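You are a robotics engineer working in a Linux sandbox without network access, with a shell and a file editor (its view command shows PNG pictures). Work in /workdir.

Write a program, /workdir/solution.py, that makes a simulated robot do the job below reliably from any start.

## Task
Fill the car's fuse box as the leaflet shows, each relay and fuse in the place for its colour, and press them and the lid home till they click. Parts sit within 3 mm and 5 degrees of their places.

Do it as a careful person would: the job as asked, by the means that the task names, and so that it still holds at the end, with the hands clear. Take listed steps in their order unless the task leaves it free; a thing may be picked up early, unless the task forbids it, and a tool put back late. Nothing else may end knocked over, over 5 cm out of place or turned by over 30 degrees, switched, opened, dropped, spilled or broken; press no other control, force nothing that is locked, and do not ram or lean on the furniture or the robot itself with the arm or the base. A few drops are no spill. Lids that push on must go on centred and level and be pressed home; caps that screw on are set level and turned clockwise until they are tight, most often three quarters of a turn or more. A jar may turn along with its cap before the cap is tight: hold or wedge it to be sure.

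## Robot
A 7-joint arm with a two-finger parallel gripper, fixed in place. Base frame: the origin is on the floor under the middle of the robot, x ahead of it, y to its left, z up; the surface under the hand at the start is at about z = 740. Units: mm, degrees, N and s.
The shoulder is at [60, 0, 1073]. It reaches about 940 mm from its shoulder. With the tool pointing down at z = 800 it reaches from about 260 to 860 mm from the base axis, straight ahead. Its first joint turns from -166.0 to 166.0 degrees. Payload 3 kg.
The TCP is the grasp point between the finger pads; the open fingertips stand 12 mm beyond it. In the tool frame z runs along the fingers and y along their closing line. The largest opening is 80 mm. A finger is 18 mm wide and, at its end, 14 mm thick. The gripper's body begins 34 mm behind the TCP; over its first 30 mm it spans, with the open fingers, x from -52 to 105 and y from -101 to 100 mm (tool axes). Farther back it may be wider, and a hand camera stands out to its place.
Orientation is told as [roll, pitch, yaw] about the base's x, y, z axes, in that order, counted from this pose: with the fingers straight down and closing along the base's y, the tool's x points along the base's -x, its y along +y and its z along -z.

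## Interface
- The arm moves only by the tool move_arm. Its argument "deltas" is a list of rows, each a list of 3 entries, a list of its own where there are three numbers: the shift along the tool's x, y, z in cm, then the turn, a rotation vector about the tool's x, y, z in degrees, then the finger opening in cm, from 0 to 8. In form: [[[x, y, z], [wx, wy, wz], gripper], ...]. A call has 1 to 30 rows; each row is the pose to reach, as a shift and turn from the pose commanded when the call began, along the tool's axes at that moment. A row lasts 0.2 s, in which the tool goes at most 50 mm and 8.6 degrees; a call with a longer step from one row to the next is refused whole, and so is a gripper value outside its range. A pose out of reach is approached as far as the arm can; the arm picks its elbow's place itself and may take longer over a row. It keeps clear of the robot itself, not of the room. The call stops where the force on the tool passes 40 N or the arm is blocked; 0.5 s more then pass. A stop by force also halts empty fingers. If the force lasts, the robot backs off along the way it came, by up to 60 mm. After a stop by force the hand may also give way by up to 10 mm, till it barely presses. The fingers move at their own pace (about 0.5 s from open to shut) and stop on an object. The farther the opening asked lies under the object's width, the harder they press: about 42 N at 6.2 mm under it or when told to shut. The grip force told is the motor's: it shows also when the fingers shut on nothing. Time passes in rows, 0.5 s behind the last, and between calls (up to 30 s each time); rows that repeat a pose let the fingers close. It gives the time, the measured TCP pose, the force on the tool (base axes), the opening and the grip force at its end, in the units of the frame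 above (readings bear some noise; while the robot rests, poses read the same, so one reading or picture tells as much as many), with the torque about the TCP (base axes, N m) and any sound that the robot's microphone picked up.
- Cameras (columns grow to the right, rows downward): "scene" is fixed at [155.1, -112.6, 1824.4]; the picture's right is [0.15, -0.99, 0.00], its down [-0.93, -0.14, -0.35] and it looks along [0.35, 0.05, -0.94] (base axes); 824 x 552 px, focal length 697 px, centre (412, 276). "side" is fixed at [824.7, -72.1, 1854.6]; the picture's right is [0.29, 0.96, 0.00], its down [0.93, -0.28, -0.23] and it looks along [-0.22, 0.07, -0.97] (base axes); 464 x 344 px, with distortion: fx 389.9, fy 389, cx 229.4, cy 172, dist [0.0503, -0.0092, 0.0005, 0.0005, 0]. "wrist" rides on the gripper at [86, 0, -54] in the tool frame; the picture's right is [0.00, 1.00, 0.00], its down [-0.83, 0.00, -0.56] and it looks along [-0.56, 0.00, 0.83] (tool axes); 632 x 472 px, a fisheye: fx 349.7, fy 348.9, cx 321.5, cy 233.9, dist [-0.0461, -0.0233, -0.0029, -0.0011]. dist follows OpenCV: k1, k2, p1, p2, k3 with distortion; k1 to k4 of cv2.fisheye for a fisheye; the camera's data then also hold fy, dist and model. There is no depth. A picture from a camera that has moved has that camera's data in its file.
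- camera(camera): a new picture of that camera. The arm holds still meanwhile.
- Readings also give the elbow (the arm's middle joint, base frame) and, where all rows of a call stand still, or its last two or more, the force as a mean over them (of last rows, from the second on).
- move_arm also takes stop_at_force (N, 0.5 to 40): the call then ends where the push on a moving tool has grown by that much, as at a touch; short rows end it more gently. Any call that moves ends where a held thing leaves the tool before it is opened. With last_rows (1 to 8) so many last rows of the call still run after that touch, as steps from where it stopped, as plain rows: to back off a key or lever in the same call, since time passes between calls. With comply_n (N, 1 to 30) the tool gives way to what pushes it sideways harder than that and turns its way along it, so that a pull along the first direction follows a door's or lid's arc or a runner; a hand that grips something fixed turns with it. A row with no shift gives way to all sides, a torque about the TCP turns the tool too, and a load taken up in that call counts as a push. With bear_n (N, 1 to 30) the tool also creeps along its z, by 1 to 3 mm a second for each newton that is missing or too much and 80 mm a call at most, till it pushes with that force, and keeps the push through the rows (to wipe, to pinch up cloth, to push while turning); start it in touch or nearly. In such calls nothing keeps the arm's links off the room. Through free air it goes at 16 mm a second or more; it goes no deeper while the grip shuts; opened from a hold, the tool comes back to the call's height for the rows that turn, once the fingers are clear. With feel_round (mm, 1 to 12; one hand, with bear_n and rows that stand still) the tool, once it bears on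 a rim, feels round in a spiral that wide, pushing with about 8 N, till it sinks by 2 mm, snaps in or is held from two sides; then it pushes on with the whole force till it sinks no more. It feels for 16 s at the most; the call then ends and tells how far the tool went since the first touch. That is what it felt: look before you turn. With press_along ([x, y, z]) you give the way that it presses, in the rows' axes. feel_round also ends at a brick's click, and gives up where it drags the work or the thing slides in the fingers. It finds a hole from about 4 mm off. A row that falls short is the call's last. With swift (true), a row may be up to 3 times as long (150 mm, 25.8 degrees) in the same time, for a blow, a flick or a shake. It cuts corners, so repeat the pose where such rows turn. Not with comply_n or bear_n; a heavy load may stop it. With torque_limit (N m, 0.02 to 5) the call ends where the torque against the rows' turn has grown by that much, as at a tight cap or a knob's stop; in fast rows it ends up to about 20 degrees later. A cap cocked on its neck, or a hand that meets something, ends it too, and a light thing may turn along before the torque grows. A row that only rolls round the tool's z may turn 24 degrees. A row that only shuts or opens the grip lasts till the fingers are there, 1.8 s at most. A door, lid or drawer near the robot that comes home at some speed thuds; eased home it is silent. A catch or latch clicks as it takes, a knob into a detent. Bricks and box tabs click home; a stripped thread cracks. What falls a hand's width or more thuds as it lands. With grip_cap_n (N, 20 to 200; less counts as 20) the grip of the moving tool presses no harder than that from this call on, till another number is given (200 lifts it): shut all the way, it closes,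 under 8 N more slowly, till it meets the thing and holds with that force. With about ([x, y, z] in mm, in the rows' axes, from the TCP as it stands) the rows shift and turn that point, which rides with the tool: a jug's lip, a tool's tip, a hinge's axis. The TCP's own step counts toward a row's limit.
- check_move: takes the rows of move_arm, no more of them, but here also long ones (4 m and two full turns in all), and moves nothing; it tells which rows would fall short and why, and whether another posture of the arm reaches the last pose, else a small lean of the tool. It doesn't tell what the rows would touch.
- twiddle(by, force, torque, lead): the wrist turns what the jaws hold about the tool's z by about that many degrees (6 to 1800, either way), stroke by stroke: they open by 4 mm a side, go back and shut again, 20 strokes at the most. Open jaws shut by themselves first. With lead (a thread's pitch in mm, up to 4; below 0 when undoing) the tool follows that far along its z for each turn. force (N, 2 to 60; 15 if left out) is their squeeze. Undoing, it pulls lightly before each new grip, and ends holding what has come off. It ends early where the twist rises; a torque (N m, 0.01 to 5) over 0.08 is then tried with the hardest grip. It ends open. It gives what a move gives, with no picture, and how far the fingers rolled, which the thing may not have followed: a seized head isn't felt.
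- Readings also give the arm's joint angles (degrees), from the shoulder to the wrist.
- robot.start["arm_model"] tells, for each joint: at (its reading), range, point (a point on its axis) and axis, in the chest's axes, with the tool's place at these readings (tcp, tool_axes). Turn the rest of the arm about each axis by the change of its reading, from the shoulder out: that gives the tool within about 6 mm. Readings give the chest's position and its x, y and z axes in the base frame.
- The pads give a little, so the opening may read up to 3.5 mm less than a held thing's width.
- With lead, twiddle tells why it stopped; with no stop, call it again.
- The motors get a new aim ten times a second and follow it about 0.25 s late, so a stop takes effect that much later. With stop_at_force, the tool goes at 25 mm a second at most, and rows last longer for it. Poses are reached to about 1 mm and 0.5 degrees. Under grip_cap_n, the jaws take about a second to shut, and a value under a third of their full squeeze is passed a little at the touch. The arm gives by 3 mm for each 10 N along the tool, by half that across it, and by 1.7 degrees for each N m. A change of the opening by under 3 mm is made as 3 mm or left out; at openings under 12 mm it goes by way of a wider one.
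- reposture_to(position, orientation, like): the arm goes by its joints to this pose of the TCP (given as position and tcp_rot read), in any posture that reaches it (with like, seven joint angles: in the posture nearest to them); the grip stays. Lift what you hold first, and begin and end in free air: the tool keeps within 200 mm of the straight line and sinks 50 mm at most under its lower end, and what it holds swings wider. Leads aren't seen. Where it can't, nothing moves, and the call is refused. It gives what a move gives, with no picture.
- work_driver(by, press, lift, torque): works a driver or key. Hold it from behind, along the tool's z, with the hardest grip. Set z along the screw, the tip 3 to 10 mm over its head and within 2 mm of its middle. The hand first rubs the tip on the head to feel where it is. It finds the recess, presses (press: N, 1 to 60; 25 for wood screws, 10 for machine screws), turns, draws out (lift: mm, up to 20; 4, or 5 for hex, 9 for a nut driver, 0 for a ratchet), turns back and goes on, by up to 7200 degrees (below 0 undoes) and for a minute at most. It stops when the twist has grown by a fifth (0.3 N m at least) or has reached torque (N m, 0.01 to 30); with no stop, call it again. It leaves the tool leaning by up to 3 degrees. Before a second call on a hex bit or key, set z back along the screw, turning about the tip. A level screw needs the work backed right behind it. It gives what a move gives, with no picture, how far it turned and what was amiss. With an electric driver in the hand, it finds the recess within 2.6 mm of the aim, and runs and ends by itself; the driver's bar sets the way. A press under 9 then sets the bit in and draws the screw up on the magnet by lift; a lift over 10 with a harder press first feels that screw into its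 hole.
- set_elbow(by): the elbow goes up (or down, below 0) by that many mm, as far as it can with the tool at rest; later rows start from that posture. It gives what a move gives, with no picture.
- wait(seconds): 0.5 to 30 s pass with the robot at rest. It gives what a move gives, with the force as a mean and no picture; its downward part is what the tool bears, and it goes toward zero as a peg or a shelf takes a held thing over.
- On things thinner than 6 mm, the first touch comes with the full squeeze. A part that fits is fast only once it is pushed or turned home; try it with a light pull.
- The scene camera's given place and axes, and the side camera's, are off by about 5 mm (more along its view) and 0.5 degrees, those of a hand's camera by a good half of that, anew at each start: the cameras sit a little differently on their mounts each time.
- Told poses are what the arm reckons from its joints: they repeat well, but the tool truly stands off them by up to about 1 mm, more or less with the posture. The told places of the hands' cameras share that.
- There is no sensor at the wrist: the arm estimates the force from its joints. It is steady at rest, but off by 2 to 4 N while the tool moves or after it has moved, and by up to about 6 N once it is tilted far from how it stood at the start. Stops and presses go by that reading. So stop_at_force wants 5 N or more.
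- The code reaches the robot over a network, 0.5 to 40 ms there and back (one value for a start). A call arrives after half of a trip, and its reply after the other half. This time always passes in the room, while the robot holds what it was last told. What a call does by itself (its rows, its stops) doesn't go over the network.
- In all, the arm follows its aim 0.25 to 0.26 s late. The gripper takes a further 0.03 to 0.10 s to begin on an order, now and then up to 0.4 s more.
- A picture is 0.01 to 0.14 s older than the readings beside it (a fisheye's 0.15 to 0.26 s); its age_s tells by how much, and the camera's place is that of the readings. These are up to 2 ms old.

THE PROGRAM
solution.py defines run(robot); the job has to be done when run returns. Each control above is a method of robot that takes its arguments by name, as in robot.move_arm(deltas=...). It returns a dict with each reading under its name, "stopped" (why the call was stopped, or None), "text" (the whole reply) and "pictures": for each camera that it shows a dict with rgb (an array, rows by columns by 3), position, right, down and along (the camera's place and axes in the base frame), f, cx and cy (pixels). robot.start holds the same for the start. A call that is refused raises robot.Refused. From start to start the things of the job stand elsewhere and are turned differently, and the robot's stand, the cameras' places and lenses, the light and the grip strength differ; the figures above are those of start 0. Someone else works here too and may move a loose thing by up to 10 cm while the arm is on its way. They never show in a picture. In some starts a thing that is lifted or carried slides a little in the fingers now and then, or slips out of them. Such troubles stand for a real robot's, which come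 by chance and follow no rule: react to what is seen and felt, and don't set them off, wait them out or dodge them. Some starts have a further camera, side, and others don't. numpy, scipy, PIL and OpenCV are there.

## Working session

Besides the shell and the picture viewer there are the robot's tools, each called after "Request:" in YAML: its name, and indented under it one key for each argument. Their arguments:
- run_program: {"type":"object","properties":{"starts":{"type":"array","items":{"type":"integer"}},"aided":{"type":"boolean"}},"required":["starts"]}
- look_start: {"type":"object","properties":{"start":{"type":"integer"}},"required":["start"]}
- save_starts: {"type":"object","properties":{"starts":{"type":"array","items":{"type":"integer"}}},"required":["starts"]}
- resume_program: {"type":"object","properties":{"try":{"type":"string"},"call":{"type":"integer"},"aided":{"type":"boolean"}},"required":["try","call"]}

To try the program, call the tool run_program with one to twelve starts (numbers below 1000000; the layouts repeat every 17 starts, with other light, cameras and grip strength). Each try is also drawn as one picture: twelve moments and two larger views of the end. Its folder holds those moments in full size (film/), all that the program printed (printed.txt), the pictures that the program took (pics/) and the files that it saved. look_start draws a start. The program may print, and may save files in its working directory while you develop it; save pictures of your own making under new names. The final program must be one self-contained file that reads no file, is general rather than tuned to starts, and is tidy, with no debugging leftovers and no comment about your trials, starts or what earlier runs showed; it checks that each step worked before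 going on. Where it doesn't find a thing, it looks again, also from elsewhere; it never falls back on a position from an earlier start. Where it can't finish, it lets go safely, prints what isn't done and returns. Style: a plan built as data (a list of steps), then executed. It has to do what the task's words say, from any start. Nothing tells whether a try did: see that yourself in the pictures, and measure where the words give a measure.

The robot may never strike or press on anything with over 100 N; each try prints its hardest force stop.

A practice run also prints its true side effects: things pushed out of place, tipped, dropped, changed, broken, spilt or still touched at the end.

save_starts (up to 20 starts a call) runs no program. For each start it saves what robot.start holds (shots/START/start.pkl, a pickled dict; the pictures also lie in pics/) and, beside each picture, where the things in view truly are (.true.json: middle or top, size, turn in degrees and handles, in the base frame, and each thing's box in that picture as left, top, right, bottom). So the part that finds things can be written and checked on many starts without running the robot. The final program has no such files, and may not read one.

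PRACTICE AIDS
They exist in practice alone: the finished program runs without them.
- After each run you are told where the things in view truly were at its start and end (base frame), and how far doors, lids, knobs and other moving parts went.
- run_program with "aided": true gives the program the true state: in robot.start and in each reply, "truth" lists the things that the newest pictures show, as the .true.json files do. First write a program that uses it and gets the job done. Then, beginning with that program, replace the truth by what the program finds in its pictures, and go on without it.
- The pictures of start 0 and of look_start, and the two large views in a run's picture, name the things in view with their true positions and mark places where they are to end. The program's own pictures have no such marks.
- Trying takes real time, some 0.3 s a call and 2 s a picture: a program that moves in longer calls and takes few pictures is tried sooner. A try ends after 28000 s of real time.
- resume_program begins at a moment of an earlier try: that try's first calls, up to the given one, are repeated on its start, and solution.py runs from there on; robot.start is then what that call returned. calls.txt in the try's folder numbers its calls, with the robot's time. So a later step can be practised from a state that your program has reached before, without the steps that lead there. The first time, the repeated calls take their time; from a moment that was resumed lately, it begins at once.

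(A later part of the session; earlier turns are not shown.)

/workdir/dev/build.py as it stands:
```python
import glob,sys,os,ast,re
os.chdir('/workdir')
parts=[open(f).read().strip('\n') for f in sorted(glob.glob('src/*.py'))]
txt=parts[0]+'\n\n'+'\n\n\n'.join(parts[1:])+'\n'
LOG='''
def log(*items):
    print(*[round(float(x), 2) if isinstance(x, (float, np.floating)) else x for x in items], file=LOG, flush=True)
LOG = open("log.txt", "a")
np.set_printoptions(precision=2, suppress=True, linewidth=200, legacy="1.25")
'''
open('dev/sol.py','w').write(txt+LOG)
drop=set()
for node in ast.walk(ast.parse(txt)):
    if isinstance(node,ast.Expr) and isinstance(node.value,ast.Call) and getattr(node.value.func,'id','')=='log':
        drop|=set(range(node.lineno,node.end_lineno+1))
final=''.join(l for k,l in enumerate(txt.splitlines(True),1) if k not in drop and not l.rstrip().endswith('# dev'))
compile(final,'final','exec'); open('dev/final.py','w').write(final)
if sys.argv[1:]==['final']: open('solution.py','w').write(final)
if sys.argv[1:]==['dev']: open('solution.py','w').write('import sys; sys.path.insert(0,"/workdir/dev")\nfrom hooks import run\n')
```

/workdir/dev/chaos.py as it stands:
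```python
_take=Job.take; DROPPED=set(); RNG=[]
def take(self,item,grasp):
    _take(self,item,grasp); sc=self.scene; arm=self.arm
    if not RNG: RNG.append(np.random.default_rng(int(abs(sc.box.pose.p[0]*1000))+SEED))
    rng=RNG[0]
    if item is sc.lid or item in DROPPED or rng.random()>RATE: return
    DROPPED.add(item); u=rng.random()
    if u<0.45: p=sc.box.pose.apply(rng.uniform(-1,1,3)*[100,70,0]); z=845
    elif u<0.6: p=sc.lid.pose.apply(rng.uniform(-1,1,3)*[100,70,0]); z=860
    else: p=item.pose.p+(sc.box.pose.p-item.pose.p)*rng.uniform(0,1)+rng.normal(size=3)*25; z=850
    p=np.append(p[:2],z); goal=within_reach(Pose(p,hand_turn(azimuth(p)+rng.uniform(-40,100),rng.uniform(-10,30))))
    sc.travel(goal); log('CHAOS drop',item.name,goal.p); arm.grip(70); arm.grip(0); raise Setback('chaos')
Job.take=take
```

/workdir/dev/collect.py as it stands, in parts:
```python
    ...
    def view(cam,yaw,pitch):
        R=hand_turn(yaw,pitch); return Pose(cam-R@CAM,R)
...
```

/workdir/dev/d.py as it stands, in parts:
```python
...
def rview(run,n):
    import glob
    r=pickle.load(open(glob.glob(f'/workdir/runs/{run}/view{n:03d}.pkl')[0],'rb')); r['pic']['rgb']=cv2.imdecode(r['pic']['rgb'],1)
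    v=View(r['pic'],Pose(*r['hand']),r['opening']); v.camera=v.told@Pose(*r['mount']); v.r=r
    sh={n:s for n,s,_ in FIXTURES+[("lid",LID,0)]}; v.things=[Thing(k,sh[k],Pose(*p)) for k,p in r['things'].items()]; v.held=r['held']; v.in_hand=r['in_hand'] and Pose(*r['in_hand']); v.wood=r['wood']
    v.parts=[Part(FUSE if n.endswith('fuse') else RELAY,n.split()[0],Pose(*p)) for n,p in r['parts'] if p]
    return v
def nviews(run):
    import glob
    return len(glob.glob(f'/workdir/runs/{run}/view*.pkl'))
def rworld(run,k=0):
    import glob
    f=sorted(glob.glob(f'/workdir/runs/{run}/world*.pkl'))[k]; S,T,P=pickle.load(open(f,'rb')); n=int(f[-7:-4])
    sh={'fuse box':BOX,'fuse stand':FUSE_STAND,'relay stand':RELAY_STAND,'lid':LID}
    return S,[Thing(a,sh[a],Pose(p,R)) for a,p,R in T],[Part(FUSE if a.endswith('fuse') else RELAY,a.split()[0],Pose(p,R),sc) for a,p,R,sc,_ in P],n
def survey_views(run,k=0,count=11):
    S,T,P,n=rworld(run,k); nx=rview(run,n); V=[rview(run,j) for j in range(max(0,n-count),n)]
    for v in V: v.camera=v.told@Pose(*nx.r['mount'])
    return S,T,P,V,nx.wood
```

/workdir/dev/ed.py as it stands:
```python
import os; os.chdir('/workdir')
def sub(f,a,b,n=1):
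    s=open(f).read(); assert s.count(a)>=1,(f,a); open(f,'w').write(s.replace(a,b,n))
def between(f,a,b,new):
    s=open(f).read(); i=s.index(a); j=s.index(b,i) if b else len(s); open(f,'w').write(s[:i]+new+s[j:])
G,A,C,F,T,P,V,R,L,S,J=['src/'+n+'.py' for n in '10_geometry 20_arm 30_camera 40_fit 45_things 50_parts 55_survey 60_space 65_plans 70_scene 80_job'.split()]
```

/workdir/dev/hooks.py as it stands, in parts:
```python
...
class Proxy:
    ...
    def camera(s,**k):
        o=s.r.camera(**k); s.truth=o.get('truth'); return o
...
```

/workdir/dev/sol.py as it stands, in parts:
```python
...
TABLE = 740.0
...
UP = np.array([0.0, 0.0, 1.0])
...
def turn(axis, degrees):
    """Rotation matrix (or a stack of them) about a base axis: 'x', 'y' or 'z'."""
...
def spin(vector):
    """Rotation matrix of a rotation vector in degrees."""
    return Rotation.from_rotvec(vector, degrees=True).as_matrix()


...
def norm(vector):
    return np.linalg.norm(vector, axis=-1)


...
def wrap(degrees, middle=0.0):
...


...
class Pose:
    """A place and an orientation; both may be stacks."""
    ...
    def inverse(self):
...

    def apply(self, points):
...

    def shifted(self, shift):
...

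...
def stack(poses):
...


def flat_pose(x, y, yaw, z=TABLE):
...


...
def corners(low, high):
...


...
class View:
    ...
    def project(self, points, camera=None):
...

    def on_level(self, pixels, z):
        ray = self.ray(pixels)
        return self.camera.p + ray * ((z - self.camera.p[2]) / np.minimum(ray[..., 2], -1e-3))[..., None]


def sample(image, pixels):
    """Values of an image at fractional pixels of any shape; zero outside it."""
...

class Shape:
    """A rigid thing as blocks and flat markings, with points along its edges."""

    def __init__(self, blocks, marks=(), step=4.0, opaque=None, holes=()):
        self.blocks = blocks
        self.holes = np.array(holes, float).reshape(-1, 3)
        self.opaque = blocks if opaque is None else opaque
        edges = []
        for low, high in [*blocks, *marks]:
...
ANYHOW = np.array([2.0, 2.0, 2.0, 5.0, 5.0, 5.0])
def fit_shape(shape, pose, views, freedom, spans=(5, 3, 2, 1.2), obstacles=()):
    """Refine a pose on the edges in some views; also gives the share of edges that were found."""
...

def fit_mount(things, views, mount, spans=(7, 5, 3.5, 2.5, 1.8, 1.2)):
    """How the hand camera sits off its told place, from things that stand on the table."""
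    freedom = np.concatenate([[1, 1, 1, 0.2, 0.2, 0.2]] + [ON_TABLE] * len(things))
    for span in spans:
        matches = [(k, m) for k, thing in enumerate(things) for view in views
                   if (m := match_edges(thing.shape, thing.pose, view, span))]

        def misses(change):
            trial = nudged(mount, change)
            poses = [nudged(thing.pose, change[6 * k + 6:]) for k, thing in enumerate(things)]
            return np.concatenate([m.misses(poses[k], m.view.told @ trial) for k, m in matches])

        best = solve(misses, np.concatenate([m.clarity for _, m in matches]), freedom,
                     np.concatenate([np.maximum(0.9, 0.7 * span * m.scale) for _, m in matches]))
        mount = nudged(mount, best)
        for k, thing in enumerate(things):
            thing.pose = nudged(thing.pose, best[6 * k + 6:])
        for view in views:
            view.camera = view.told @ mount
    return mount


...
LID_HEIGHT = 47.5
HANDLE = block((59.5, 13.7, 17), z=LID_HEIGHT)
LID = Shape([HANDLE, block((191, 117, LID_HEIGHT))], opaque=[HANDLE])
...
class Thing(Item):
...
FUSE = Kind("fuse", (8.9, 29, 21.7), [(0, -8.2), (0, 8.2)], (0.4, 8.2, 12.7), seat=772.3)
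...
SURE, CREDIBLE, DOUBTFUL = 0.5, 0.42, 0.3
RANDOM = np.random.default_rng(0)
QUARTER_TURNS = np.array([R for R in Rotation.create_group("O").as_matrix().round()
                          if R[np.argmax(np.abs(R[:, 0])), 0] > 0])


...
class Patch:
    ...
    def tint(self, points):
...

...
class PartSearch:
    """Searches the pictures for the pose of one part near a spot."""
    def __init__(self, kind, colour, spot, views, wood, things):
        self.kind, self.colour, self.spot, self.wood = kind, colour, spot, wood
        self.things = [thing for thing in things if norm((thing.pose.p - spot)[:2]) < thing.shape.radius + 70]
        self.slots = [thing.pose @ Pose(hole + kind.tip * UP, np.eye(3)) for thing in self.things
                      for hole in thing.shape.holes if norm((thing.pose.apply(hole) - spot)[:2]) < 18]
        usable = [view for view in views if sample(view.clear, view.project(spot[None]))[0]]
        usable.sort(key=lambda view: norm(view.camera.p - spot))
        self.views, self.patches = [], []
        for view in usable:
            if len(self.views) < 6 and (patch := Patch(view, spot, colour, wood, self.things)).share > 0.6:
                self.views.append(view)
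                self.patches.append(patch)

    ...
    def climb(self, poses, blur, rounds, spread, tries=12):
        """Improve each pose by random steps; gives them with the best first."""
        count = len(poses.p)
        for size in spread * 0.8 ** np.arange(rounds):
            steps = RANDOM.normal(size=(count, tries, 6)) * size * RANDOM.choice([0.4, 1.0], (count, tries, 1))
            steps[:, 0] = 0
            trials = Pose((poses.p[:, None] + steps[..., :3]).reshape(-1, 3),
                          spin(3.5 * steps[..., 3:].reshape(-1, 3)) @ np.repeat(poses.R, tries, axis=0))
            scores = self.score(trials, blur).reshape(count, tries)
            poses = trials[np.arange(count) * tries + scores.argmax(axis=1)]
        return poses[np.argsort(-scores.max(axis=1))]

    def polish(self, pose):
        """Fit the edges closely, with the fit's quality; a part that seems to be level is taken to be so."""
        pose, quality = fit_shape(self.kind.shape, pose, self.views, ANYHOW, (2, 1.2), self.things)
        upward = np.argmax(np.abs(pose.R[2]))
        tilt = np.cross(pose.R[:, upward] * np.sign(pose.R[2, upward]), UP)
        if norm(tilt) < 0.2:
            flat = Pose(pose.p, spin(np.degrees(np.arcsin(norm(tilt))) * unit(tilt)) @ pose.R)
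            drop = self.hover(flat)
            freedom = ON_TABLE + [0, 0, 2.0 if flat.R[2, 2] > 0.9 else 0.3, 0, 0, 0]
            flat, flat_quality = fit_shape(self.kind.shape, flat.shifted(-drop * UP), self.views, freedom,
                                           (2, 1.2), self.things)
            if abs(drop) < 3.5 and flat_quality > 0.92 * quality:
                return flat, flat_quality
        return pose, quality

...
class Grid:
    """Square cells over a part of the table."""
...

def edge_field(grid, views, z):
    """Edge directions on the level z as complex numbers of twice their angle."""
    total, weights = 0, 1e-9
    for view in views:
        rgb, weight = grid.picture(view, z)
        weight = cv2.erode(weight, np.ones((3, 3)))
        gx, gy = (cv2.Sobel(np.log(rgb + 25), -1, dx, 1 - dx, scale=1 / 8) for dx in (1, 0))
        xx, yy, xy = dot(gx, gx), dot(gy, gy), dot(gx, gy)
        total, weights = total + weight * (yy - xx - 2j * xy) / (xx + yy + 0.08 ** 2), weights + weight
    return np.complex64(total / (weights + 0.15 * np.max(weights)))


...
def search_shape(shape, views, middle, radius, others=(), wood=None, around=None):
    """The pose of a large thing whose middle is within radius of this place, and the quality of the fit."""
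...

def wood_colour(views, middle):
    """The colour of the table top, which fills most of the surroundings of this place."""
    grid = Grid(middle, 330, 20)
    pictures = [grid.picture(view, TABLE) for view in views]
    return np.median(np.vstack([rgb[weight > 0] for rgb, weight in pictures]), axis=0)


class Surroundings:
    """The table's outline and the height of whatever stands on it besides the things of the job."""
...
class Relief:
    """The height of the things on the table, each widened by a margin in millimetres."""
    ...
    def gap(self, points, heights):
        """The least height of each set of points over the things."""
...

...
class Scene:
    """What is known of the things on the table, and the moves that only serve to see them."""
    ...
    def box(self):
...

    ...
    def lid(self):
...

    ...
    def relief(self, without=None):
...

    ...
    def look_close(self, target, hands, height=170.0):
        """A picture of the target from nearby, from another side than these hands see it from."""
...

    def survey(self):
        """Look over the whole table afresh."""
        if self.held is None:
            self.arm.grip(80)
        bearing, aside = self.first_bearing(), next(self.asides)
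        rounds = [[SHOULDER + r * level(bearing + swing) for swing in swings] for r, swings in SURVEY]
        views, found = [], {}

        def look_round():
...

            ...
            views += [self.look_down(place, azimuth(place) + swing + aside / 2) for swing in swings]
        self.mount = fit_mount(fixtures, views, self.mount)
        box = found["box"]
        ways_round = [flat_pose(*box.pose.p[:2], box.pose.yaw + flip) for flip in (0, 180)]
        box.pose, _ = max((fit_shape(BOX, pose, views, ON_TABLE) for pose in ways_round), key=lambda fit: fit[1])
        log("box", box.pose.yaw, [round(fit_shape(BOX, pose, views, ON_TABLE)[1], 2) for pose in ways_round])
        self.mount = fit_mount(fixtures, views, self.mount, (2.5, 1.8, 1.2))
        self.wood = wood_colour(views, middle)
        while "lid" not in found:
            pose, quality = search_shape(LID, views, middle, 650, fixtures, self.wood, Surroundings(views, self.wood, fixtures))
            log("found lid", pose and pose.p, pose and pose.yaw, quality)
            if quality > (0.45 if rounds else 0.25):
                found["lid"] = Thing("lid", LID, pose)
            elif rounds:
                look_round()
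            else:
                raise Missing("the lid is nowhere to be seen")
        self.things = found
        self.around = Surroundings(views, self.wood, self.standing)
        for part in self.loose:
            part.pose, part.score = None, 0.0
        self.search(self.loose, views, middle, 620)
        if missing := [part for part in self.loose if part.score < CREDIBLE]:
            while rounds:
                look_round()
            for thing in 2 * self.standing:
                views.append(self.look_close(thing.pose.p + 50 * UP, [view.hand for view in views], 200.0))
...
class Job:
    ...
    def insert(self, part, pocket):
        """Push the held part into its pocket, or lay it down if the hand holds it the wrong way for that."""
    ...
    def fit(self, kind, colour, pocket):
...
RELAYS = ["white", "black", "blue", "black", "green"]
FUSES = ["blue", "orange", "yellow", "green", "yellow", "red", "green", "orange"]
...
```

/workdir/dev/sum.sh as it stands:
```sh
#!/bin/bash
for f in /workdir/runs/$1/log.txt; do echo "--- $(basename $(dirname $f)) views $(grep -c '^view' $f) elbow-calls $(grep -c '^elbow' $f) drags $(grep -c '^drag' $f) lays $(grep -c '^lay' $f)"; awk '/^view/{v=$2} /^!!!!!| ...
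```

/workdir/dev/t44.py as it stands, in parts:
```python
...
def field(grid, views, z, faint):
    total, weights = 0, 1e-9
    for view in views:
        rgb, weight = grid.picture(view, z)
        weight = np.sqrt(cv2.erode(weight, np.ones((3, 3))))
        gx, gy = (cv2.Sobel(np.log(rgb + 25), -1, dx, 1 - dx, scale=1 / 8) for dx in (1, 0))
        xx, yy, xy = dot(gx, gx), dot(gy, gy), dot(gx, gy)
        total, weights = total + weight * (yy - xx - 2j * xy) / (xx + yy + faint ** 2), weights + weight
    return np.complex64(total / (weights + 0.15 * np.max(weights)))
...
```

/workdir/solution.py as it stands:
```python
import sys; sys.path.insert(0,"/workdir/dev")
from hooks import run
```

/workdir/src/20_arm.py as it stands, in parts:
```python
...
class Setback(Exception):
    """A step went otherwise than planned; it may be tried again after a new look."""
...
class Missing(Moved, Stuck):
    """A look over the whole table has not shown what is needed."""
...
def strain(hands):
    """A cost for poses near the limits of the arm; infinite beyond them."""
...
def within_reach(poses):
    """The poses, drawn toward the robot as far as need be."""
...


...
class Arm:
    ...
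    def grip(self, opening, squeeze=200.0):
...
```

```bash
cd /workdir; export OMP_NUM_THREADS=1 OPENBLAS_NUM_THREADS=1; cat > /tmp/e.py <<'EOF'
import sys; sys.path.insert(0,'/workdir/dev')
from ed import *
sub(P,'''RANDOM = np.random.default_rng(0)
''','')
sub(F,'''class Shape:''','''RANDOM = np.random.default_rng(0)


class Shape:''')
sub(F,'''def fit_mount(''','''def climb(score, poses, rounds, spread, swing, tries=12):
    """Improve each pose by ever smaller random steps, of swing degrees to the millimetre; the best comes first."""
    count = len(poses.p)
    for size in spread * 0.8 ** np.arange(rounds):
        steps = RANDOM.normal(size=(count, tries, 6)) * size * RANDOM.choice([0.4, 1.0], (count, tries, 1))
        steps[:, 0] = 0
        trials = Pose((poses.p[:, None] + steps[..., :3]).reshape(-1, 3),
                      spin(swing * steps[..., 3:].reshape(-1, 3)) @ np.repeat(poses.R, tries, axis=0))
        scores = score(trials).reshape(count, tries)
        poses = trials[np.arange(count) * tries + scores.argmax(axis=1)]
    return poses[np.argsort(-scores.max(axis=1))]


def fit_mount(''')
between(P,'''        """Improve each pose by random steps; gives them''','''    def polish(''','''        return climb(lambda trials: self.score(trials, blur), poses, rounds, spread, 3.5, tries)

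''')
sub(V,'''def wood_colour(''','''def search_leaning_lid(last, views, things, relief):
    """The pose of a lid that has fallen near this pose and may lean on anything, and the quality of the fit."""
    views = sorted((view for view in views if view.shows(last.p)), key=lambda view: norm(view.camera.p - last.p))[:7]
    if len(views) < 2:
        return None, 0.0
    grid, levels = Grid(last.p, 240, 2.5), TABLE + np.arange(10, 150, 2.5)
    edges = np.array([edge_field(grid, views, z, faint=0.05) for z in levels])
    rim = (LID.points[:, 2] == LID_HEIGHT) & (np.abs(LID.points[:, :2]).max(axis=1) > 35)
    ridge = LID.points[:, 2] == HANDLE[1][2]
    chosen = np.concatenate([np.flatnonzero(rim)[::4], np.flatnonzero(ridge)])

    def score(poses):
        points, tangents = poses.apply(LID.points[chosen]), LID.tangents[chosen] @ np.swapaxes(poses.R, 1, 2)
        cells = np.dstack([(points[..., 2] - levels[0]) / grid.cell, grid.cells(points)[..., ::-1]])
        found = volume[tuple(np.clip(np.rint(cells), 0, np.subtract(volume.shape, 1)).astype(int).T)].T
        return np.sum(found * (tangents[..., 0] - 1j * tangents[..., 1]) ** 2, axis=1).real

    def scatter(*sizes):
        return RANDOM.normal(size=(50000, 3)) * [1, 1, 0] * RANDOM.choice(sizes, (50000, 1))

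    R = spin(scatter(3, 10, 20)) @ turn("z", RANDOM.normal(last.yaw, 12, 50000))
    poses = Pose(last.p + scatter(10, 35) - 30 * R[:, :, 2], R)
    shell = poses.apply(LID.points[::9])
    poses = poses.shifted(-relief.gap(shell, cv2.erode(relief.tight, np.ones((9, 9))))[:, None] * UP)
    for blur, count in ((2, 300), (1, 60)):
        volume = ndimage.gaussian_filter(edges, blur)
        poses = climb(score, poses[np.argsort(-score(poses))[:count]], 9, 2.2 * blur, 0.7)
    distinct = [k for k in range(60) if np.all(norm(poses.p[:k] - poses.p[k]) > 6)]
    return max((fit_shape(LID, poses[k], views, ANYHOW, (4, 3, 2, 1.5), things) for k in distinct[:5]),
               key=lambda fit: fit[1])


def wood_colour(''')
sub(V,"def edge_field(grid, views, z):","def edge_field(grid, views, z, faint=0.08):")
sub(V,"(xx + yy + 0.08 ** 2)","(xx + yy + faint ** 2)")
sub(C,'''    def on_level(self, pixels, z):
        ray = self.ray(pixels)
        return self.camera.p + ray * ((z - self.camera.p[2]) / np.minimum(ray[..., 2], -1e-3))[..., None]
''','''    def shows(self, point):
        return sample(self.clear, self.project(point[None]))[0] > 0
''')
sub(P,"if sample(view.clear, view.project(spot[None]))[0]]","if view.shows(spot)]")
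between(S,'''        while "lid" not in found:''','''        self.things = found''','''        while not (lid := self.find_lid(views, fixtures, 0.45 if rounds else 0.3)):
            if not rounds:
                raise Missing("the lid is nowhere to be seen")
            look_round()
''')
sub(S,"        self.things = found\n","        self.things = {**found, \"lid\": lid}\n")
sub(S,'''    def survey(self):''','''    def find_lid(self, views, fixtures, needed):
        """The lid if it stands level anywhere, or leans on something near its last place."""
        around = Surroundings(views, self.wood, fixtures)
        fits = [search_shape(LID, views, fixtures[0].pose.p, 650, fixtures, self.wood, around)]
        if fits[0][1] < 0.45 and "lid" in self.things:
            for _ in range(3):
                views.append(self.look_close(self.lid.pose.p, [view.hand for view in views[-2:]], 280.0))
            fits.append(search_leaning_lid(self.lid.pose, views, fixtures, Relief(around, fixtures)))
        pose, quality = max(fits, key=lambda fit: fit[1])
        log("found lid", pose and pose.p, pose and pose.yaw, pose and pose.R[2], [round(q, 2) for _, q in fits])
        return Thing("lid", LID, pose) if quality > needed else None

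    def survey(self):''')
EOF
python3 /tmp/e.py; grep -n on_level src/*; python3 dev/build.py dev; cat > dev/t45.py <<'EOF'
from d import *
for s in (17,18,19,20,22,23,24,25,26,27,28,29):
    run=f'032_start{s}'; N=nviews(run); L=open(f'/workdir/runs/{run}/log.txt').read().splitlines(); k=[i for i,l in enumerate(L) if 'CHAOS' in l][0]
    n0=int([l for l in L[k:] if l.startswith('view')][0].split()[1]); V=[rview(run,n) for n in range(n0,min(N,n0+19))]
    t=[t for v in V[::-1] for t in (v.r['truth'] or []) if 'lid' in t['name']][0]; c=np.array(t['centre'],float)
    v=V[0]; last=[x for x in v.things if x.name=='lid'][0].pose; things=[x for x in v.things if x.name!='lid']; out=[]
    for off in ([0,0,0],[30,-20,0]):
        t0=time.time(); p,q=search_leaning_lid(last.shifted(np.array(off)),V,things,Relief(rworld(run)[0],things))
        out.append(f"e{norm(p.apply([0,0,32.5])-c):.0f} y{wrap(2*(p.yaw-t['yaw']))/2:.0f} t{np.degrees(np.arccos(p.R[2,2])):.0f} q{q:.2f} {time.time()-t0:.1f}s")
    print(s,t['tilt'],out)
EOF
cd dev; python3 t45.py; grep -h "^found lid" ../runs/02*/log.txt ../runs/03[01]*/log.txt | awk '{print $NF}' | sort -n | head -12 | tr '\n' ' '
```

```text
17 0 ['e1 y-0 t0 q0.62 3.2s', 'e1 y-0 t0 q0.61 3.2s']
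18 6 ['e1 y0 t6 q0.66 3.0s', 'e1 y0 t6 q0.65 3.1s']
19 26 ['e1 y0 t26 q0.57 3.1s', 'e1 y0 t26 q0.56 3.2s']
20 19 ['e1 y-0 t19 q0.54 3.2s', 'e1 y-0 t19 q0.54 3.0s']
22 0 ['e1 y-0 t0 q0.56 3.1s', 'e1 y-0 t0 q0.57 3.2s']
23 26 ['e1 y-0 t26 q0.49 3.3s', 'e1 y-0 t26 q0.49 3.2s']
24 0 ['e1 y-0 t0 q0.61 3.3s', 'e1 y-0 t0 q0.62 3.3s']
25 15 ['e1 y-0 t15 q0.66 3.2s', 'e1 y-0 t15 q0.65 3.2s']
26 8 ['e1 y0 t8 q0.58 3.2s', 'e1 y0 t8 q0.58 3.2s']
27 26 ['e1 y0 t26 q0.52 3.4s', 'e1 y0 t26 q0.52 3.3s']
28 173 ['e153 y6 t79 q0.22 3.4s', 'e150 y-0 t59 q0.26 3.3s']
29 10 ['e2 y-0 t9 q0.58 2.9s', 'e2 y-0 t9 q0.58 2.7s']
0.32 0.52 0.52 0.54 0.55 0.56 0.56 0.57 0.57 0.57 0.57 0.57 
```

```bash
cd /workdir; export OMP_NUM_THREADS=1 OPENBLAS_NUM_THREADS=1; ls shots | tr '\n' ' '; cat > dev/t46.py <<'EOF'
from d import *
import glob,os
done=set()
for r in sorted(glob.glob('/workdir/runs/0[23]*'))[::-1]:
    run=os.path.basename(r); s=run.split('start')[1]
    if s in done or not glob.glob(r+'/world011.pkl') or nviews(run)<13: continue
    try: S,T,P,V,wood=survey_views(run,0)
    except Exception as e: continue
    done.add(s); out=[]
    for p in P:
        inner=p.pose.apply(0.55*corners(-p.kind.half,p.kind.half)); tint={}
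        for c in (set(FUSES) if p.kind is FUSE else set(RELAYS)):
            ps=PartSearch(p.kind,c,p.pose.p,V,wood,T); tint[c]=np.mean([q.tint(inner) for q in ps.patches])
        own=tint.pop(p.colour); o=max(tint,key=tint.get); out.append((own-tint[o],f'{p.name} {own:.2f} {o} {tint[o]:.2f}'))
    out.sort(); print(s,wood.round(),'minscore %.2f'%min(p.score for p in P),[o[1] for o in out[:2]])
EOF
cd dev; python3 t46.py
```

```text
0 1 10 11 12 13 14 15 16 2 3 4 5 6 7 8 9 29 [170. 139. 103.] minscore 0.53 ['black relay 0.45 white 0.33', 'orange fuse 0.61 red 0.03']
28 [167. 137.  95.] minscore 0.58 ['orange fuse 0.59 red 0.04', 'yellow fuse 0.71 green 0.01']
27 [136. 106.  72.] minscore 0.50 ['black relay 0.49 white 0.31', 'orange fuse 0.32 red 0.06']
26 [137. 110.  78.] minscore 0.56 ['orange fuse 0.46 red 0.04', 'orange fuse 0.57 red 0.02']
25 [150. 116.  77.] minscore 0.60 ['yellow fuse 0.61 green 0.03', 'orange fuse 0.68 red 0.03']
24 [141. 113.  77.] minscore 0.62 ['black relay 0.46 white 0.33', 'orange fuse 0.47 red 0.01']
23 [139. 109.  75.] minscore 0.53 ['orange fuse 0.41 red 0.05', 'orange fuse 0.50 red 0.06']
20 [175. 135.  90.] minscore 0.53 ['orange fuse 0.51 red 0.02', 'orange fuse 0.63 red 0.04']
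19 [143. 115.  83.] minscore 0.59 ['orange fuse 0.41 red 0.05', 'white relay 0.75 black 0.08']
18 [143. 113.  78.] minscore 0.58 ['orange fuse 0.45 red 0.04', 'red fuse 0.59 green 0.00']
17 [148. 121.  88.] minscore 0.61 ['black relay 0.47 white 0.35', 'orange fuse 0.67 red 0.05']
4 [147. 116.  78.] minscore 0.53 ['black relay 0.70 white 0.08', 'green fuse 0.69 yellow 0.00']
38 [144. 116.  81.] minscore 0.61 ['yellow fuse 0.59 green 0.00', 'black relay 0.68 white 0.08']
21 [164. 132.  95.] minscore 0.60 ['black relay 0.68 white 0.09', 'green fuse 0.71 yellow 0.00']
33 [125.  99.  70.] minscore 0.54 ['orange fuse 0.38 red 0.05', 'yellow fuse 0.59 green 0.03']
31 [155. 122.  85.] minscore 0.61 ['yellow fuse 0.41 green 0.03', 'orange fuse 0.66 red 0.03']
30 [151. 120.  84.] minscore 0.54 ['black relay 0.74 white 0.07', 'green fuse 0.72 yellow 0.00']
```

```bash
cd /workdir; dev/sum.sh '02[23]_*' 100 8 | cut -c1-110
```

```text
--- 022_start17 views 120 elbow-calls 18 drags 0 lays 8
16: the arm stopped on its way (stopped in row 5: the held thing left the tool; the commanded pose i
29: the hand met something beside the blue relay [ 734.2 -133.1 783.2] [-0.7 -0.5 -0.7] 0.4
31: the hand met something beside the blue relay [ 734.8 -129.9 764.6] [-0.6 -2.2 -1. ] -39.26
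33: the hand met something beside the blue relay [ 732.2 -135.8 769.4] [-1.5 -1.3 -1.5] 3.57
58: the blue fuse has slid in the fingers [581.8 86.6 832.1] [ 0. -1.1 -0.5] 24.51
78: the green fuse has slid in the fingers [581.6 23.7 831.4] [ 0.4 -0.5 0.7] 25.86
80: the green fuse has slid in the fingers [582.1 24. 832.1] [-0.5 -0.6 -1.3] 27.86
82: the green fuse has slid in the fingers [581.7 23.7 831.4] [-1.9 -0.7 -1.6] 28.87
--- 022_start20 views 100 elbow-calls 19 drags 2 lays 8
72: the green fuse has slid in the fingers [ 582.2 -127.5 831.8] [ 0.3 0.1 -0.2] -28.8
--- 022_start23 views 98 elbow-calls 11 drags 1 lays 8
56: the orange fuse did not click [556.8 454. 826.9] [-1.6 0.4 1.2] 9.25
--- 022_start24 views 107 elbow-calls 17 drags 1 lays 9
83: the fingers missed the green fuse [488.9 359.7 756.1] [-2.1 -2.4 2.1] -9.64
89: the green fuse was not where it had been [540.7 250.4 975.3] [-0.2 0.1 0.5] 5.38
--- 022_start25 views 130 elbow-calls 24 drags 2 lays 10
47: the blue fuse has slid in the fingers [582.4 -12.8 831.8] [ 0.8 0.6 -0.3] -40.03
56: the orange fuse did not click [583.2 -35.6 830.1] [ 0.8 0.9 -0.1] -52.67
62: the orange fuse was not where it had been [ 464.3 -51.4 1028.1] [0.2 0.5 1.8] 21.3
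91: the fuse stand is not where it was [703.6 281.4 827.1] [ 1.2 0.3 -0.2] -8.79
--- 022_start26 views 169 elbow-calls 30 drags 3 lays 10
14: the lid met something where it was to stand [292.9 395.7 810.4] [ 0.5 0.1 -1.7] -36.79
16: the lid met something where it was to stand [210.8 455.2 810.7] [-0.2 -1.8 -2.8] -51.29
18: the lid met something where it was to stand [370.5 247.4 810.2] [ 1.1 -0.2 -1.1] -22.16
20: the lid met something where it was to stand [119. 533.2 810.1] [1.6 0.3 1.7] -54.78
31: the arm stopped on its way (stopped in row 5: the held thing left the tool; the commanded pose i
119: the hand met something beside the yellow fuse [366.3 705.8 773.5] [ 0.3 -2.6 -0.1] -24.01
121: the hand met something beside the yellow fuse [365.8 705.2 775.2] [-0.3 -0.9 0.4] -26.38
123: the hand met something beside the yellow fuse [362.3 704. 775.1] [ 1.6 -0.6 -0.7] -15.43
--- 023_start21 views 154 elbow-calls 8 drags 2 lays 30
44: the black relay did not click [478. 493.8 827.5] [-1.7 -0.9 -0.4] -54.6
46: the black relay did not click [478. 493.7 834.3] [-0.6 -1.2 -1.3] -27.43
50: the arm stopped on its way (stopped in row 7: the held thing left the tool; the commanded pose i
56: the black relay was not where it had been [385.4 332.6 954.2] [-0.2 0.2 -0.2] 6.52
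58: the arm stopped on its way (stopped in row 6: the held thing left the tool; the commanded pose i
64: the black relay was not where it had been [446.6 350.4 953.8] [-0.5 -0.4 0.4] -6.71
73: the arm stopped on its way (stopped in row 12: the held thing left the tool; the commanded pose 
79: the green relay was not where it had been [647.1 445.6 954. ] [-1.2 0. -1. ] -33.36
--- 023_start27 views 103 elbow-calls 25 drags 0 lays 10
72: the green fuse did not click [ 582.9 -127.6 832.2] [ 1.4 -0.6 -1.5] -22.38
--- 023_start28 views 108 elbow-calls 22 drags 0 lays 9
19: the arm stopped on its way (stopped in row 5: the held thing left the tool; the commanded pose i
25: the white relay was not where it had been [431.3 111.7 978.6] [-0.2 0.6 -1.1] 6.66
50: the black relay did not click [638.9 17.2 829.2] [ 0.6 -2. -1. ] -26.99
--- 023_start29 views 103 elbow-calls 13 drags 1 lays 9
68: the green fuse has slid in the fingers [461. 431.6 830.4] [ 0.3 -0.7 -1.5] -16.57
81: put down 3.9
--- 023_start30 views 97 elbow-calls 13 drags 0 lays 9
--- 023_start31 views 115 elbow-calls 38 drags 3 lays 9
52: the orange fuse was not where it had been [ 444.2 -263.7 975.8] [ 2.8 0.6 -1. ] 6.15
97: the green fuse was not where it had been [ 330. -222.2 956.2] [ 0.5 -1.1 2.4] -31.58
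--- 023_start32 views 109 elbow-calls 35 drags 0 lays 12
--- 023_start33 views 98 elbow-calls 17 drags 1 lays 8
43: the green relay has slid in the fingers [599. -74.8 831.2] [1.7 3.1 1.1] -11.78
```

```bash
cd /workdir; cat > dev/chaoslid.py <<'EOF'
_travel=Scene.travel; NDROP=set(); RNGL=[]
def travel(self,goal,relief=None):
    if 'lid' in self.things and self.held is self.lid and len(self.seated) not in NDROP:
        if not RNGL: RNGL.append(np.random.default_rng(int(abs(self.box.pose.p[0]*1000))+SEED))
        rng=RNGL[0]; NDROP.add(len(self.seated))
        if self.seated or rng.random()<.5:
            size=rng.choice([2,15,30,60]); off=rng.normal(size=3)*[1,1,0]*size
            base=self.box.pose
            homes=stack([flat_pose(*(base.p+off)[:2],base.yaw+f+rng.normal()*size/3,TABLE+85) for f in (0,180)])@self.in_hand.inverse()
            g=within_reach(homes[np.argmin(strain(homes))]); _travel(self,g); log('CHAOS lid',size,off); self.arm.grip(70); self.arm.grip(0); raise Setback('chaos lid')
    _travel(self,goal,relief)
Scene.travel=travel
EOF
cat > dev/mode.py <<'EOF'
SEED=1; RATE=0.4
exec(open('/workdir/dev/chaoslid.py').read())
exec(open('/workdir/dev/chaos.py').read())
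EOF
python3 dev/build.py dev
```

```text
(no output)
```

Request:
run_program:
  starts: [17,18,20,24,27,30]

```text
start 17: the program ran to its end; ended at 2330 s after 1756 calls; force stops 1, the hardest at 40 N; side effects: none; picture: runs/033_start17/film.png
truly, at the start (base frame, mm): fuse box middle [605.0, 20.0, 765.0], turned -90.0 degrees; blue fuse middle [695.0, 279.0, 748.0], turned -3.0 degrees; orange fuse middle [456.0, 261.0, 744.0], turned -33.0 degrees; yellow fuse middle [645.0, 220.0, 767.0], turned -90.0 degrees; green fuse middle [524.0, 241.0, 744.0], turned -141.0 degrees; yellow fuse middle [585.0, 300.0, 767.0], turned -90.0 degrees; red fuse middle [645.0, 340.0, 767.0], turned -90.0 degrees; green fuse middle [695.0, 383.0, 744.0], turned 170.0 degrees; orange fuse middle [459.0, 173.0, 744.0], turned 27.0 degrees; white relay middle [489.0, -332.0, 750.0], turned -16.0 degrees; black relay middle [555.0, -165.0, 768.0], turned -90.0 degrees; blue relay middle [733.0, -133.0, 756.0], turned 68.0 degrees; black relay middle [498.0, -380.0, 750.0], turned 162.0 degrees; green relay middle [555.0, -265.0, 768.0], turned -90.0 degrees; clear lid middle [713.0, -335.0, 777.0], turned -127.0 degrees; relay stand middle [630.0, -265.0, 750.0], turned -90.0 degrees
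truly, at the end (base frame, mm): fuse box middle [605.0, 20.0, 765.0], turned -90.0 degrees; blue fuse middle [581.0, 94.0, 789.0], turned -90.0 degrees; orange fuse middle [581.0, 73.0, 789.0], turned -90.0 degrees; yellow fuse middle [581.0, 10.0, 789.0], turned 90.0 degrees; green fuse middle [581.0, 31.0, 789.0], turned -90.0 degrees; yellow fuse middle [581.0, 52.0, 789.0], turned -90.0 degrees; red fuse middle [581.0, -11.0, 789.0], turned -90.0 degrees; green fuse middle [581.0, -32.0, 789.0], turned -90.0 degrees; orange fuse middle [581.0, -53.0, 789.0], turned 90.0 degrees; white relay middle [637.0, 88.0, 793.0], turned -90.0 degrees; black relay middle [637.0, 54.0, 793.0], turned -90.0 degrees; blue relay middle [637.0, 20.0, 793.0], turned 90.0 degrees; black relay middle [637.0, -14.0, 793.0], turned -90.0 degrees; green relay middle [637.0, -48.0, 792.0], turned -90.0 degrees; clear lid middle [605.0, 20.0, 804.0], turned -90.0 degrees; fuse box leaflet middle [896.0, 33.0, 873.0], turned -92.0 degrees
Done.

start 18: the program ran to its end; ended at 2705 s after 1964 calls; force stops 1, the hardest at 40 N; side effects: none; picture: runs/033_start18/film.png
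truly, at the start (base frame, mm): fuse box middle [491.0, 397.0, 765.0], turned 26.0 degrees; blue fuse middle [285.0, 506.0, 744.0], turned -170.0 degrees; orange fuse middle [215.0, 630.0, 744.0], turned -145.0 degrees; yellow fuse middle [370.0, 479.0, 747.0], turned -65.0 degrees; green fuse middle [279.0, 619.0, 767.0], turned -45.0 degrees; yellow fuse middle [364.0, 708.0, 744.0], turned 115.0 degrees; red fuse middle [473.0, 567.0, 744.0], turned -29.0 degrees; green fuse middle [411.0, 651.0, 744.0], turned -177.0 degrees; orange fuse middle [364.0, 534.0, 767.0], turned -45.0 degrees; white relay middle [734.0, 26.0, 750.0], turned -26.0 degrees; black relay middle [564.0, 232.0, 750.0], turned 94.0 degrees; blue relay middle [683.0, 345.0, 758.0], turned 136.0 degrees; black relay middle [674.0, 93.0, 750.0], turned 99.0 degrees; green relay middle [688.0, 175.0, 768.0], turned -44.0 degrees; clear lid middle [843.0, 243.0, 780.0], turned -150.0 degrees; relay stand middle [740.0, 229.0, 750.0], turned -44.0 degrees
truly, at the end (base frame, mm): fuse box middle [491.0, 397.0, 765.0], turned 26.0 degrees; blue fuse middle [436.0, 342.0, 789.0], turned -154.0 degrees; orange fuse middle [568.0, 408.0, 789.0], turned 26.0 degrees; yellow fuse middle [474.0, 361.0, 789.0], turned 26.0 degrees; green fuse middle [493.0, 370.0, 789.0], turned 26.0 degrees; yellow fuse middle [511.0, 380.0, 789.0], turned 26.0 degrees; red fuse middle [530.0, 389.0, 789.0], turned 26.0 degrees; green fuse middle [549.0, 398.0, 789.0], turned 26.0 degrees; orange fuse middle [455.0, 352.0, 789.0], turned 26.0 degrees; white relay middle [416.0, 395.0, 792.0], turned 26.0 degrees; black relay middle [508.0, 440.0, 792.0], turned 26.0 degrees; blue relay middle [477.0, 425.0,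 793.0], turned -154.0 degrees; black relay middle [447.0, 410.0, 792.0], turned 26.0 degrees; green relay middle [538.0, 456.0, 793.0], turned 26.0 degrees; clear lid middle [491.0, 397.0, 804.0], turned 26.0 degrees; fuse stand middle [342.0, 598.0, 751.0], turned -45.0 degrees
Done.

start 20: the program ran to its end; ended at 2156 s after 1551 calls; force stops 1, the hardest at 40 N; side effects: none; picture: runs/033_start20/film.png
truly, at the start (base frame, mm): fuse box middle [605.0, -130.0, 765.0], turned -90.0 degrees; blue fuse middle [533.0, 223.0, 744.0], turned -81.0 degrees; orange fuse middle [638.0, 24.0, 744.0], turned 80.0 degrees; yellow fuse middle [645.0, 70.0, 767.0], turned -90.0 degrees; green fuse middle [699.0, 46.0, 744.0], turned -113.0 degrees; yellow fuse middle [585.0, 150.0, 767.0], turned -90.0 degrees; red fuse middle [645.0, 190.0, 767.0], turned -90.0 degrees; green fuse middle [602.0, 242.0, 744.0], turned -41.0 degrees; orange fuse middle [532.0, 130.0, 744.0], turned -112.0 degrees; white relay middle [555.0, -465.0, 768.0], turned -90.0 degrees; black relay middle [546.0, -276.0, 750.0], turned -5.0 degrees; blue relay middle [663.0, -283.0, 756.0], turned 90.0 degrees; black relay middle [469.0, -498.0, 750.0], turned 165.0 degrees; green relay middle [555.0, -415.0, 768.0], turned -90.0 degrees; clear lid middle [691.0, -479.0, 780.0], turned -122.0 degrees; fuse stand middle [615.0, 130.0, 751.0], turned -90.0 degrees
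truly, at the end (base frame, mm): fuse box middle [605.0, -130.0, 765.0], turned -90.0 degrees; blue fuse middle [581.0, -56.0, 789.0], turned 90.0 degrees; orange fuse middle [581.0, -77.0, 789.0], turned -90.0 degrees; yellow fuse middle [581.0, -140.0, 789.0], turned -90.0 degrees; green fuse middle [581.0, -119.0, 789.0], turned -90.0 degrees; yellow fuse middle [581.0, -98.0, 789.0], turned 90.0 degrees; red fuse middle [581.0, -161.0, 789.0], turned -90.0 degrees; green fuse middle [581.0, -182.0, 789.0], turned -90.0 degrees; orange fuse middle [581.0, -203.0, 789.0], turned 90.0 degrees; white relay middle [637.0, -62.0, 792.0], turned 90.0 degrees; black relay middle [637.0, -164.0, 792.0], turned -90.0 degrees; blue relay middle [637.0, -130.0, 792.0], turned -90.0 degrees; black relay middle [637.0, -96.0, 793.0], turned 90.0 degrees; green relay middle [637.0, -198.0, 792.0], turned -90.0 degrees; clear lid middle [605.0, -130.0, 804.0], turned 90.0 degrees; fuse box leaflet middle [894.0, -125.0, 873.0], turned -97.0 degrees
Done.

start 24: the program ran to its end; ended at 2547 s after 1873 calls; force stops 0; side effects: none; picture: runs/033_start24/film.png
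truly, at the start (base frame, mm): fuse box middle [665.0, 66.0, 765.0], turned -90.0 degrees; blue fuse middle [680.0, 226.0, 748.0], turned -78.0 degrees; orange fuse middle [651.0, 450.0, 744.0], turned 75.0 degrees; yellow fuse middle [586.0, 390.0, 767.0], turned -87.0 degrees; green fuse middle [564.0, 462.0, 744.0], turned 62.0 degrees; yellow fuse middle [557.0, 225.0, 750.0], turned -49.0 degrees; red fuse middle [645.0, 390.0, 767.0], turned -90.0 degrees; green fuse middle [487.0, 364.0, 744.0], turned 121.0 degrees; orange fuse middle [696.0, 273.0, 744.0], turned 97.0 degrees; white relay middle [479.0, -285.0, 750.0], turned -42.0 degrees; black relay middle [555.0, -115.0, 768.0], turned -90.0 degrees; blue relay middle [555.0, -165.0, 768.0], turned -90.0 degrees; black relay middle [502.0, -344.0, 750.0], turned -40.0 degrees; green relay middle [695.0, -81.0, 755.0], turned 94.0 degrees; clear lid middle [699.0, -315.0, 777.0], turned -130.0 degrees; fuse stand middle [615.0, 330.0, 751.0], turned -90.0 degrees
truly, at the end (base frame, mm): fuse box middle [665.0, 66.0, 765.0], turned -90.0 degrees; blue fuse middle [641.0, 140.0, 789.0], turned -90.0 degrees; orange fuse middle [641.0, 119.0, 789.0], turned -90.0 degrees; yellow fuse middle [641.0, 98.0, 790.0], turned -90.0 degrees; green fuse middle [640.0, 14.0, 789.0], turned -90.0 degrees; yellow fuse middle [641.0, 56.0, 789.0], turned 90.0 degrees; red fuse middle [640.0, 35.0, 789.0], turned -90.0 degrees; green fuse middle [641.0, 77.0, 789.0], turned -90.0 degrees; orange fuse middle [640.0, -7.0, 789.0], turned -90.0 degrees; white relay middle [698.0, 134.0, 793.0], turned -90.0 degrees; black relay middle [697.0, 32.0, 793.0], turned 90.0 degrees; blue relay middle [697.0, 66.0, 793.0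], turned -90.0 degrees; black relay middle [697.0, 100.0, 792.0], turned -90.0 degrees; green relay middle [696.0, -2.0, 792.0], turned 90.0 degrees; clear lid middle [665.0, 66.0, 804.0], turned -90.0 degrees; fuse box leaflet middle [888.0, 53.0, 873.0], turned -97.0 degrees
Done.

start 27: the program ran to its end; ended at 2244 s after 1666 calls; force stops 0; side effects: none; picture: runs/033_start27/film.png
truly, at the start (base frame, mm): fuse box middle [605.0, -130.0, 765.0], turned -90.0 degrees; blue fuse middle [708.0, 246.0, 744.0], turned -9.0 degrees; orange fuse middle [585.0, 110.0, 767.0], turned -90.0 degrees; yellow fuse middle [642.0, 24.0, 747.0], turned -151.0 degrees; green fuse middle [713.0, 157.0, 744.0], turned -158.0 degrees; yellow fuse middle [708.0, 64.0, 744.0], turned -123.0 degrees; red fuse middle [576.0, 22.0, 744.0], turned 144.0 degrees; green fuse middle [537.0, 185.0, 749.0], turned 178.0 degrees; orange fuse middle [585.0, 70.0, 767.0], turned -90.0 degrees; white relay middle [515.0, -560.0, 750.0], turned 102.0 degrees; black relay middle [555.0, -315.0, 768.0], turned -90.0 degrees; blue relay middle [702.0, -297.0, 758.0], turned 73.0 degrees; black relay middle [484.0, -479.0, 750.0], turned 178.0 degrees; green relay middle [749.0, -381.0, 754.0], turned 0.0 degrees; clear lid middle [718.0, -490.0, 779.0], turned 16.0 degrees; relay stand middle [630.0, -415.0, 750.0], turned -90.0 degrees
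truly, at the end (base frame, mm): fuse box middle [605.0, -130.0, 765.0], turned -90.0 degrees; blue fuse middle [581.0, -57.0, 789.0], turned -90.0 degrees; orange fuse middle [581.0, -204.0, 789.0], turned -90.0 degrees; yellow fuse middle [581.0, -141.0, 789.0], turned -90.0 degrees; green fuse middle [581.0, -120.0, 789.0], turned -90.0 degrees; yellow fuse middle [581.0, -99.0, 789.0], turned -90.0 degrees; red fuse middle [581.0, -162.0, 789.0], turned -90.0 degrees; green fuse middle [581.0, -183.0, 789.0], turned -90.0 degrees; orange fuse middle [581.0, -78.0, 789.0], turned -90.0 degrees; white relay middle [637.0, -62.0, 793.0], turned -90.0 degrees; black relay middle [637.0, -164.0, 792.0], turned 90.0 degrees; blue relay middle [637.0, -130.0, 793.0], turned -90.0 degrees; black relay middle [637.0, -96.0, 793.0], turned -90.0 degrees; green relay middle [637.0, -198.0, 793.0], turned -90.0 degrees; clear lid middle [605.0, -130.0, 804.0], turned -90.0 degrees; fuse box leaflet middle [899.0, -72.0, 873.0], turned -103.0 degrees
Done.

start 30: the program ran to its end; ended at 3378 s after 2508 calls; force stops 0; side effects: none; picture: runs/033_start30/film.png
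truly, at the start (base frame, mm): fuse box middle [484.0, 442.0, 765.0], turned -45.0 degrees; blue fuse middle [330.0, 516.0, 747.0], turned 105.0 degrees; orange fuse middle [371.0, 684.0, 744.0], turned 58.0 degrees; yellow fuse middle [371.0, 612.0, 767.0], turned -45.0 degrees; green fuse middle [244.0, 654.0, 767.0], turned -45.0 degrees; yellow fuse middle [132.0, 609.0, 744.0], turned -23.0 degrees; red fuse middle [286.0, 696.0, 767.0], turned -45.0 degrees; green fuse middle [232.0, 530.0, 744.0], turned -124.0 degrees; orange fuse middle [167.0, 691.0, 744.0], turned 65.0 degrees; white relay middle [661.0, 95.0, 750.0], turned 83.0 degrees; black relay middle [520.0, 249.0, 750.0], turned 120.0 degrees; blue relay middle [588.0, 334.0, 754.0], turned 135.0 degrees; black relay middle [793.0, 158.0, 752.0], turned -36.0 degrees; green relay middle [651.0, 205.0, 768.0], turned -45.0 degrees; clear lid middle [732.0, 286.0, 780.0], turned -45.0 degrees; relay stand middle [704.0, 258.0, 750.0], turned -45.0 degrees
truly, at the end (base frame, mm): fuse box middle [484.0, 442.0, 765.0], turned -45.0 degrees; blue fuse middle [415.0, 477.0, 789.0], turned 135.0 degrees; orange fuse middle [519.0, 373.0, 789.0], turned -45.0 degrees; yellow fuse middle [475.0, 417.0, 789.0], turned -45.0 degrees; green fuse middle [504.0, 388.0, 789.0], turned -45.0 degrees; yellow fuse middle [445.0, 447.0, 789.0], turned -45.0 degrees; red fuse middle [489.0, 402.0, 789.0], turned -45.0 degrees; green fuse middle [460.0, 432.0, 789.0], turned -45.0 degrees; orange fuse middle [430.0, 462.0, 789.0], turned -45.0 degrees; white relay middle [459.0, 513.0, 793.0], turned -45.0 degrees; black relay middle [483.0, 489.0, 793.0], turned 135.0 degrees; blue relay middle [507.0,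 464.0, 792.0], turned -45.0 degrees; black relay middle [531.0, 440.0, 792.0], turned -45.0 degrees; green relay middle [555.0, 417.0, 793.0], turned -45.0 degrees; clear lid middle [534.0, 516.0, 802.0], turned 140.0 degrees; relay stand middle [703.0, 258.0, 750.0], turned -45.0 degrees
Cannot press the lid home: the lid's handle is out of reach.
Not done: press the lid home; take the hand away.
```

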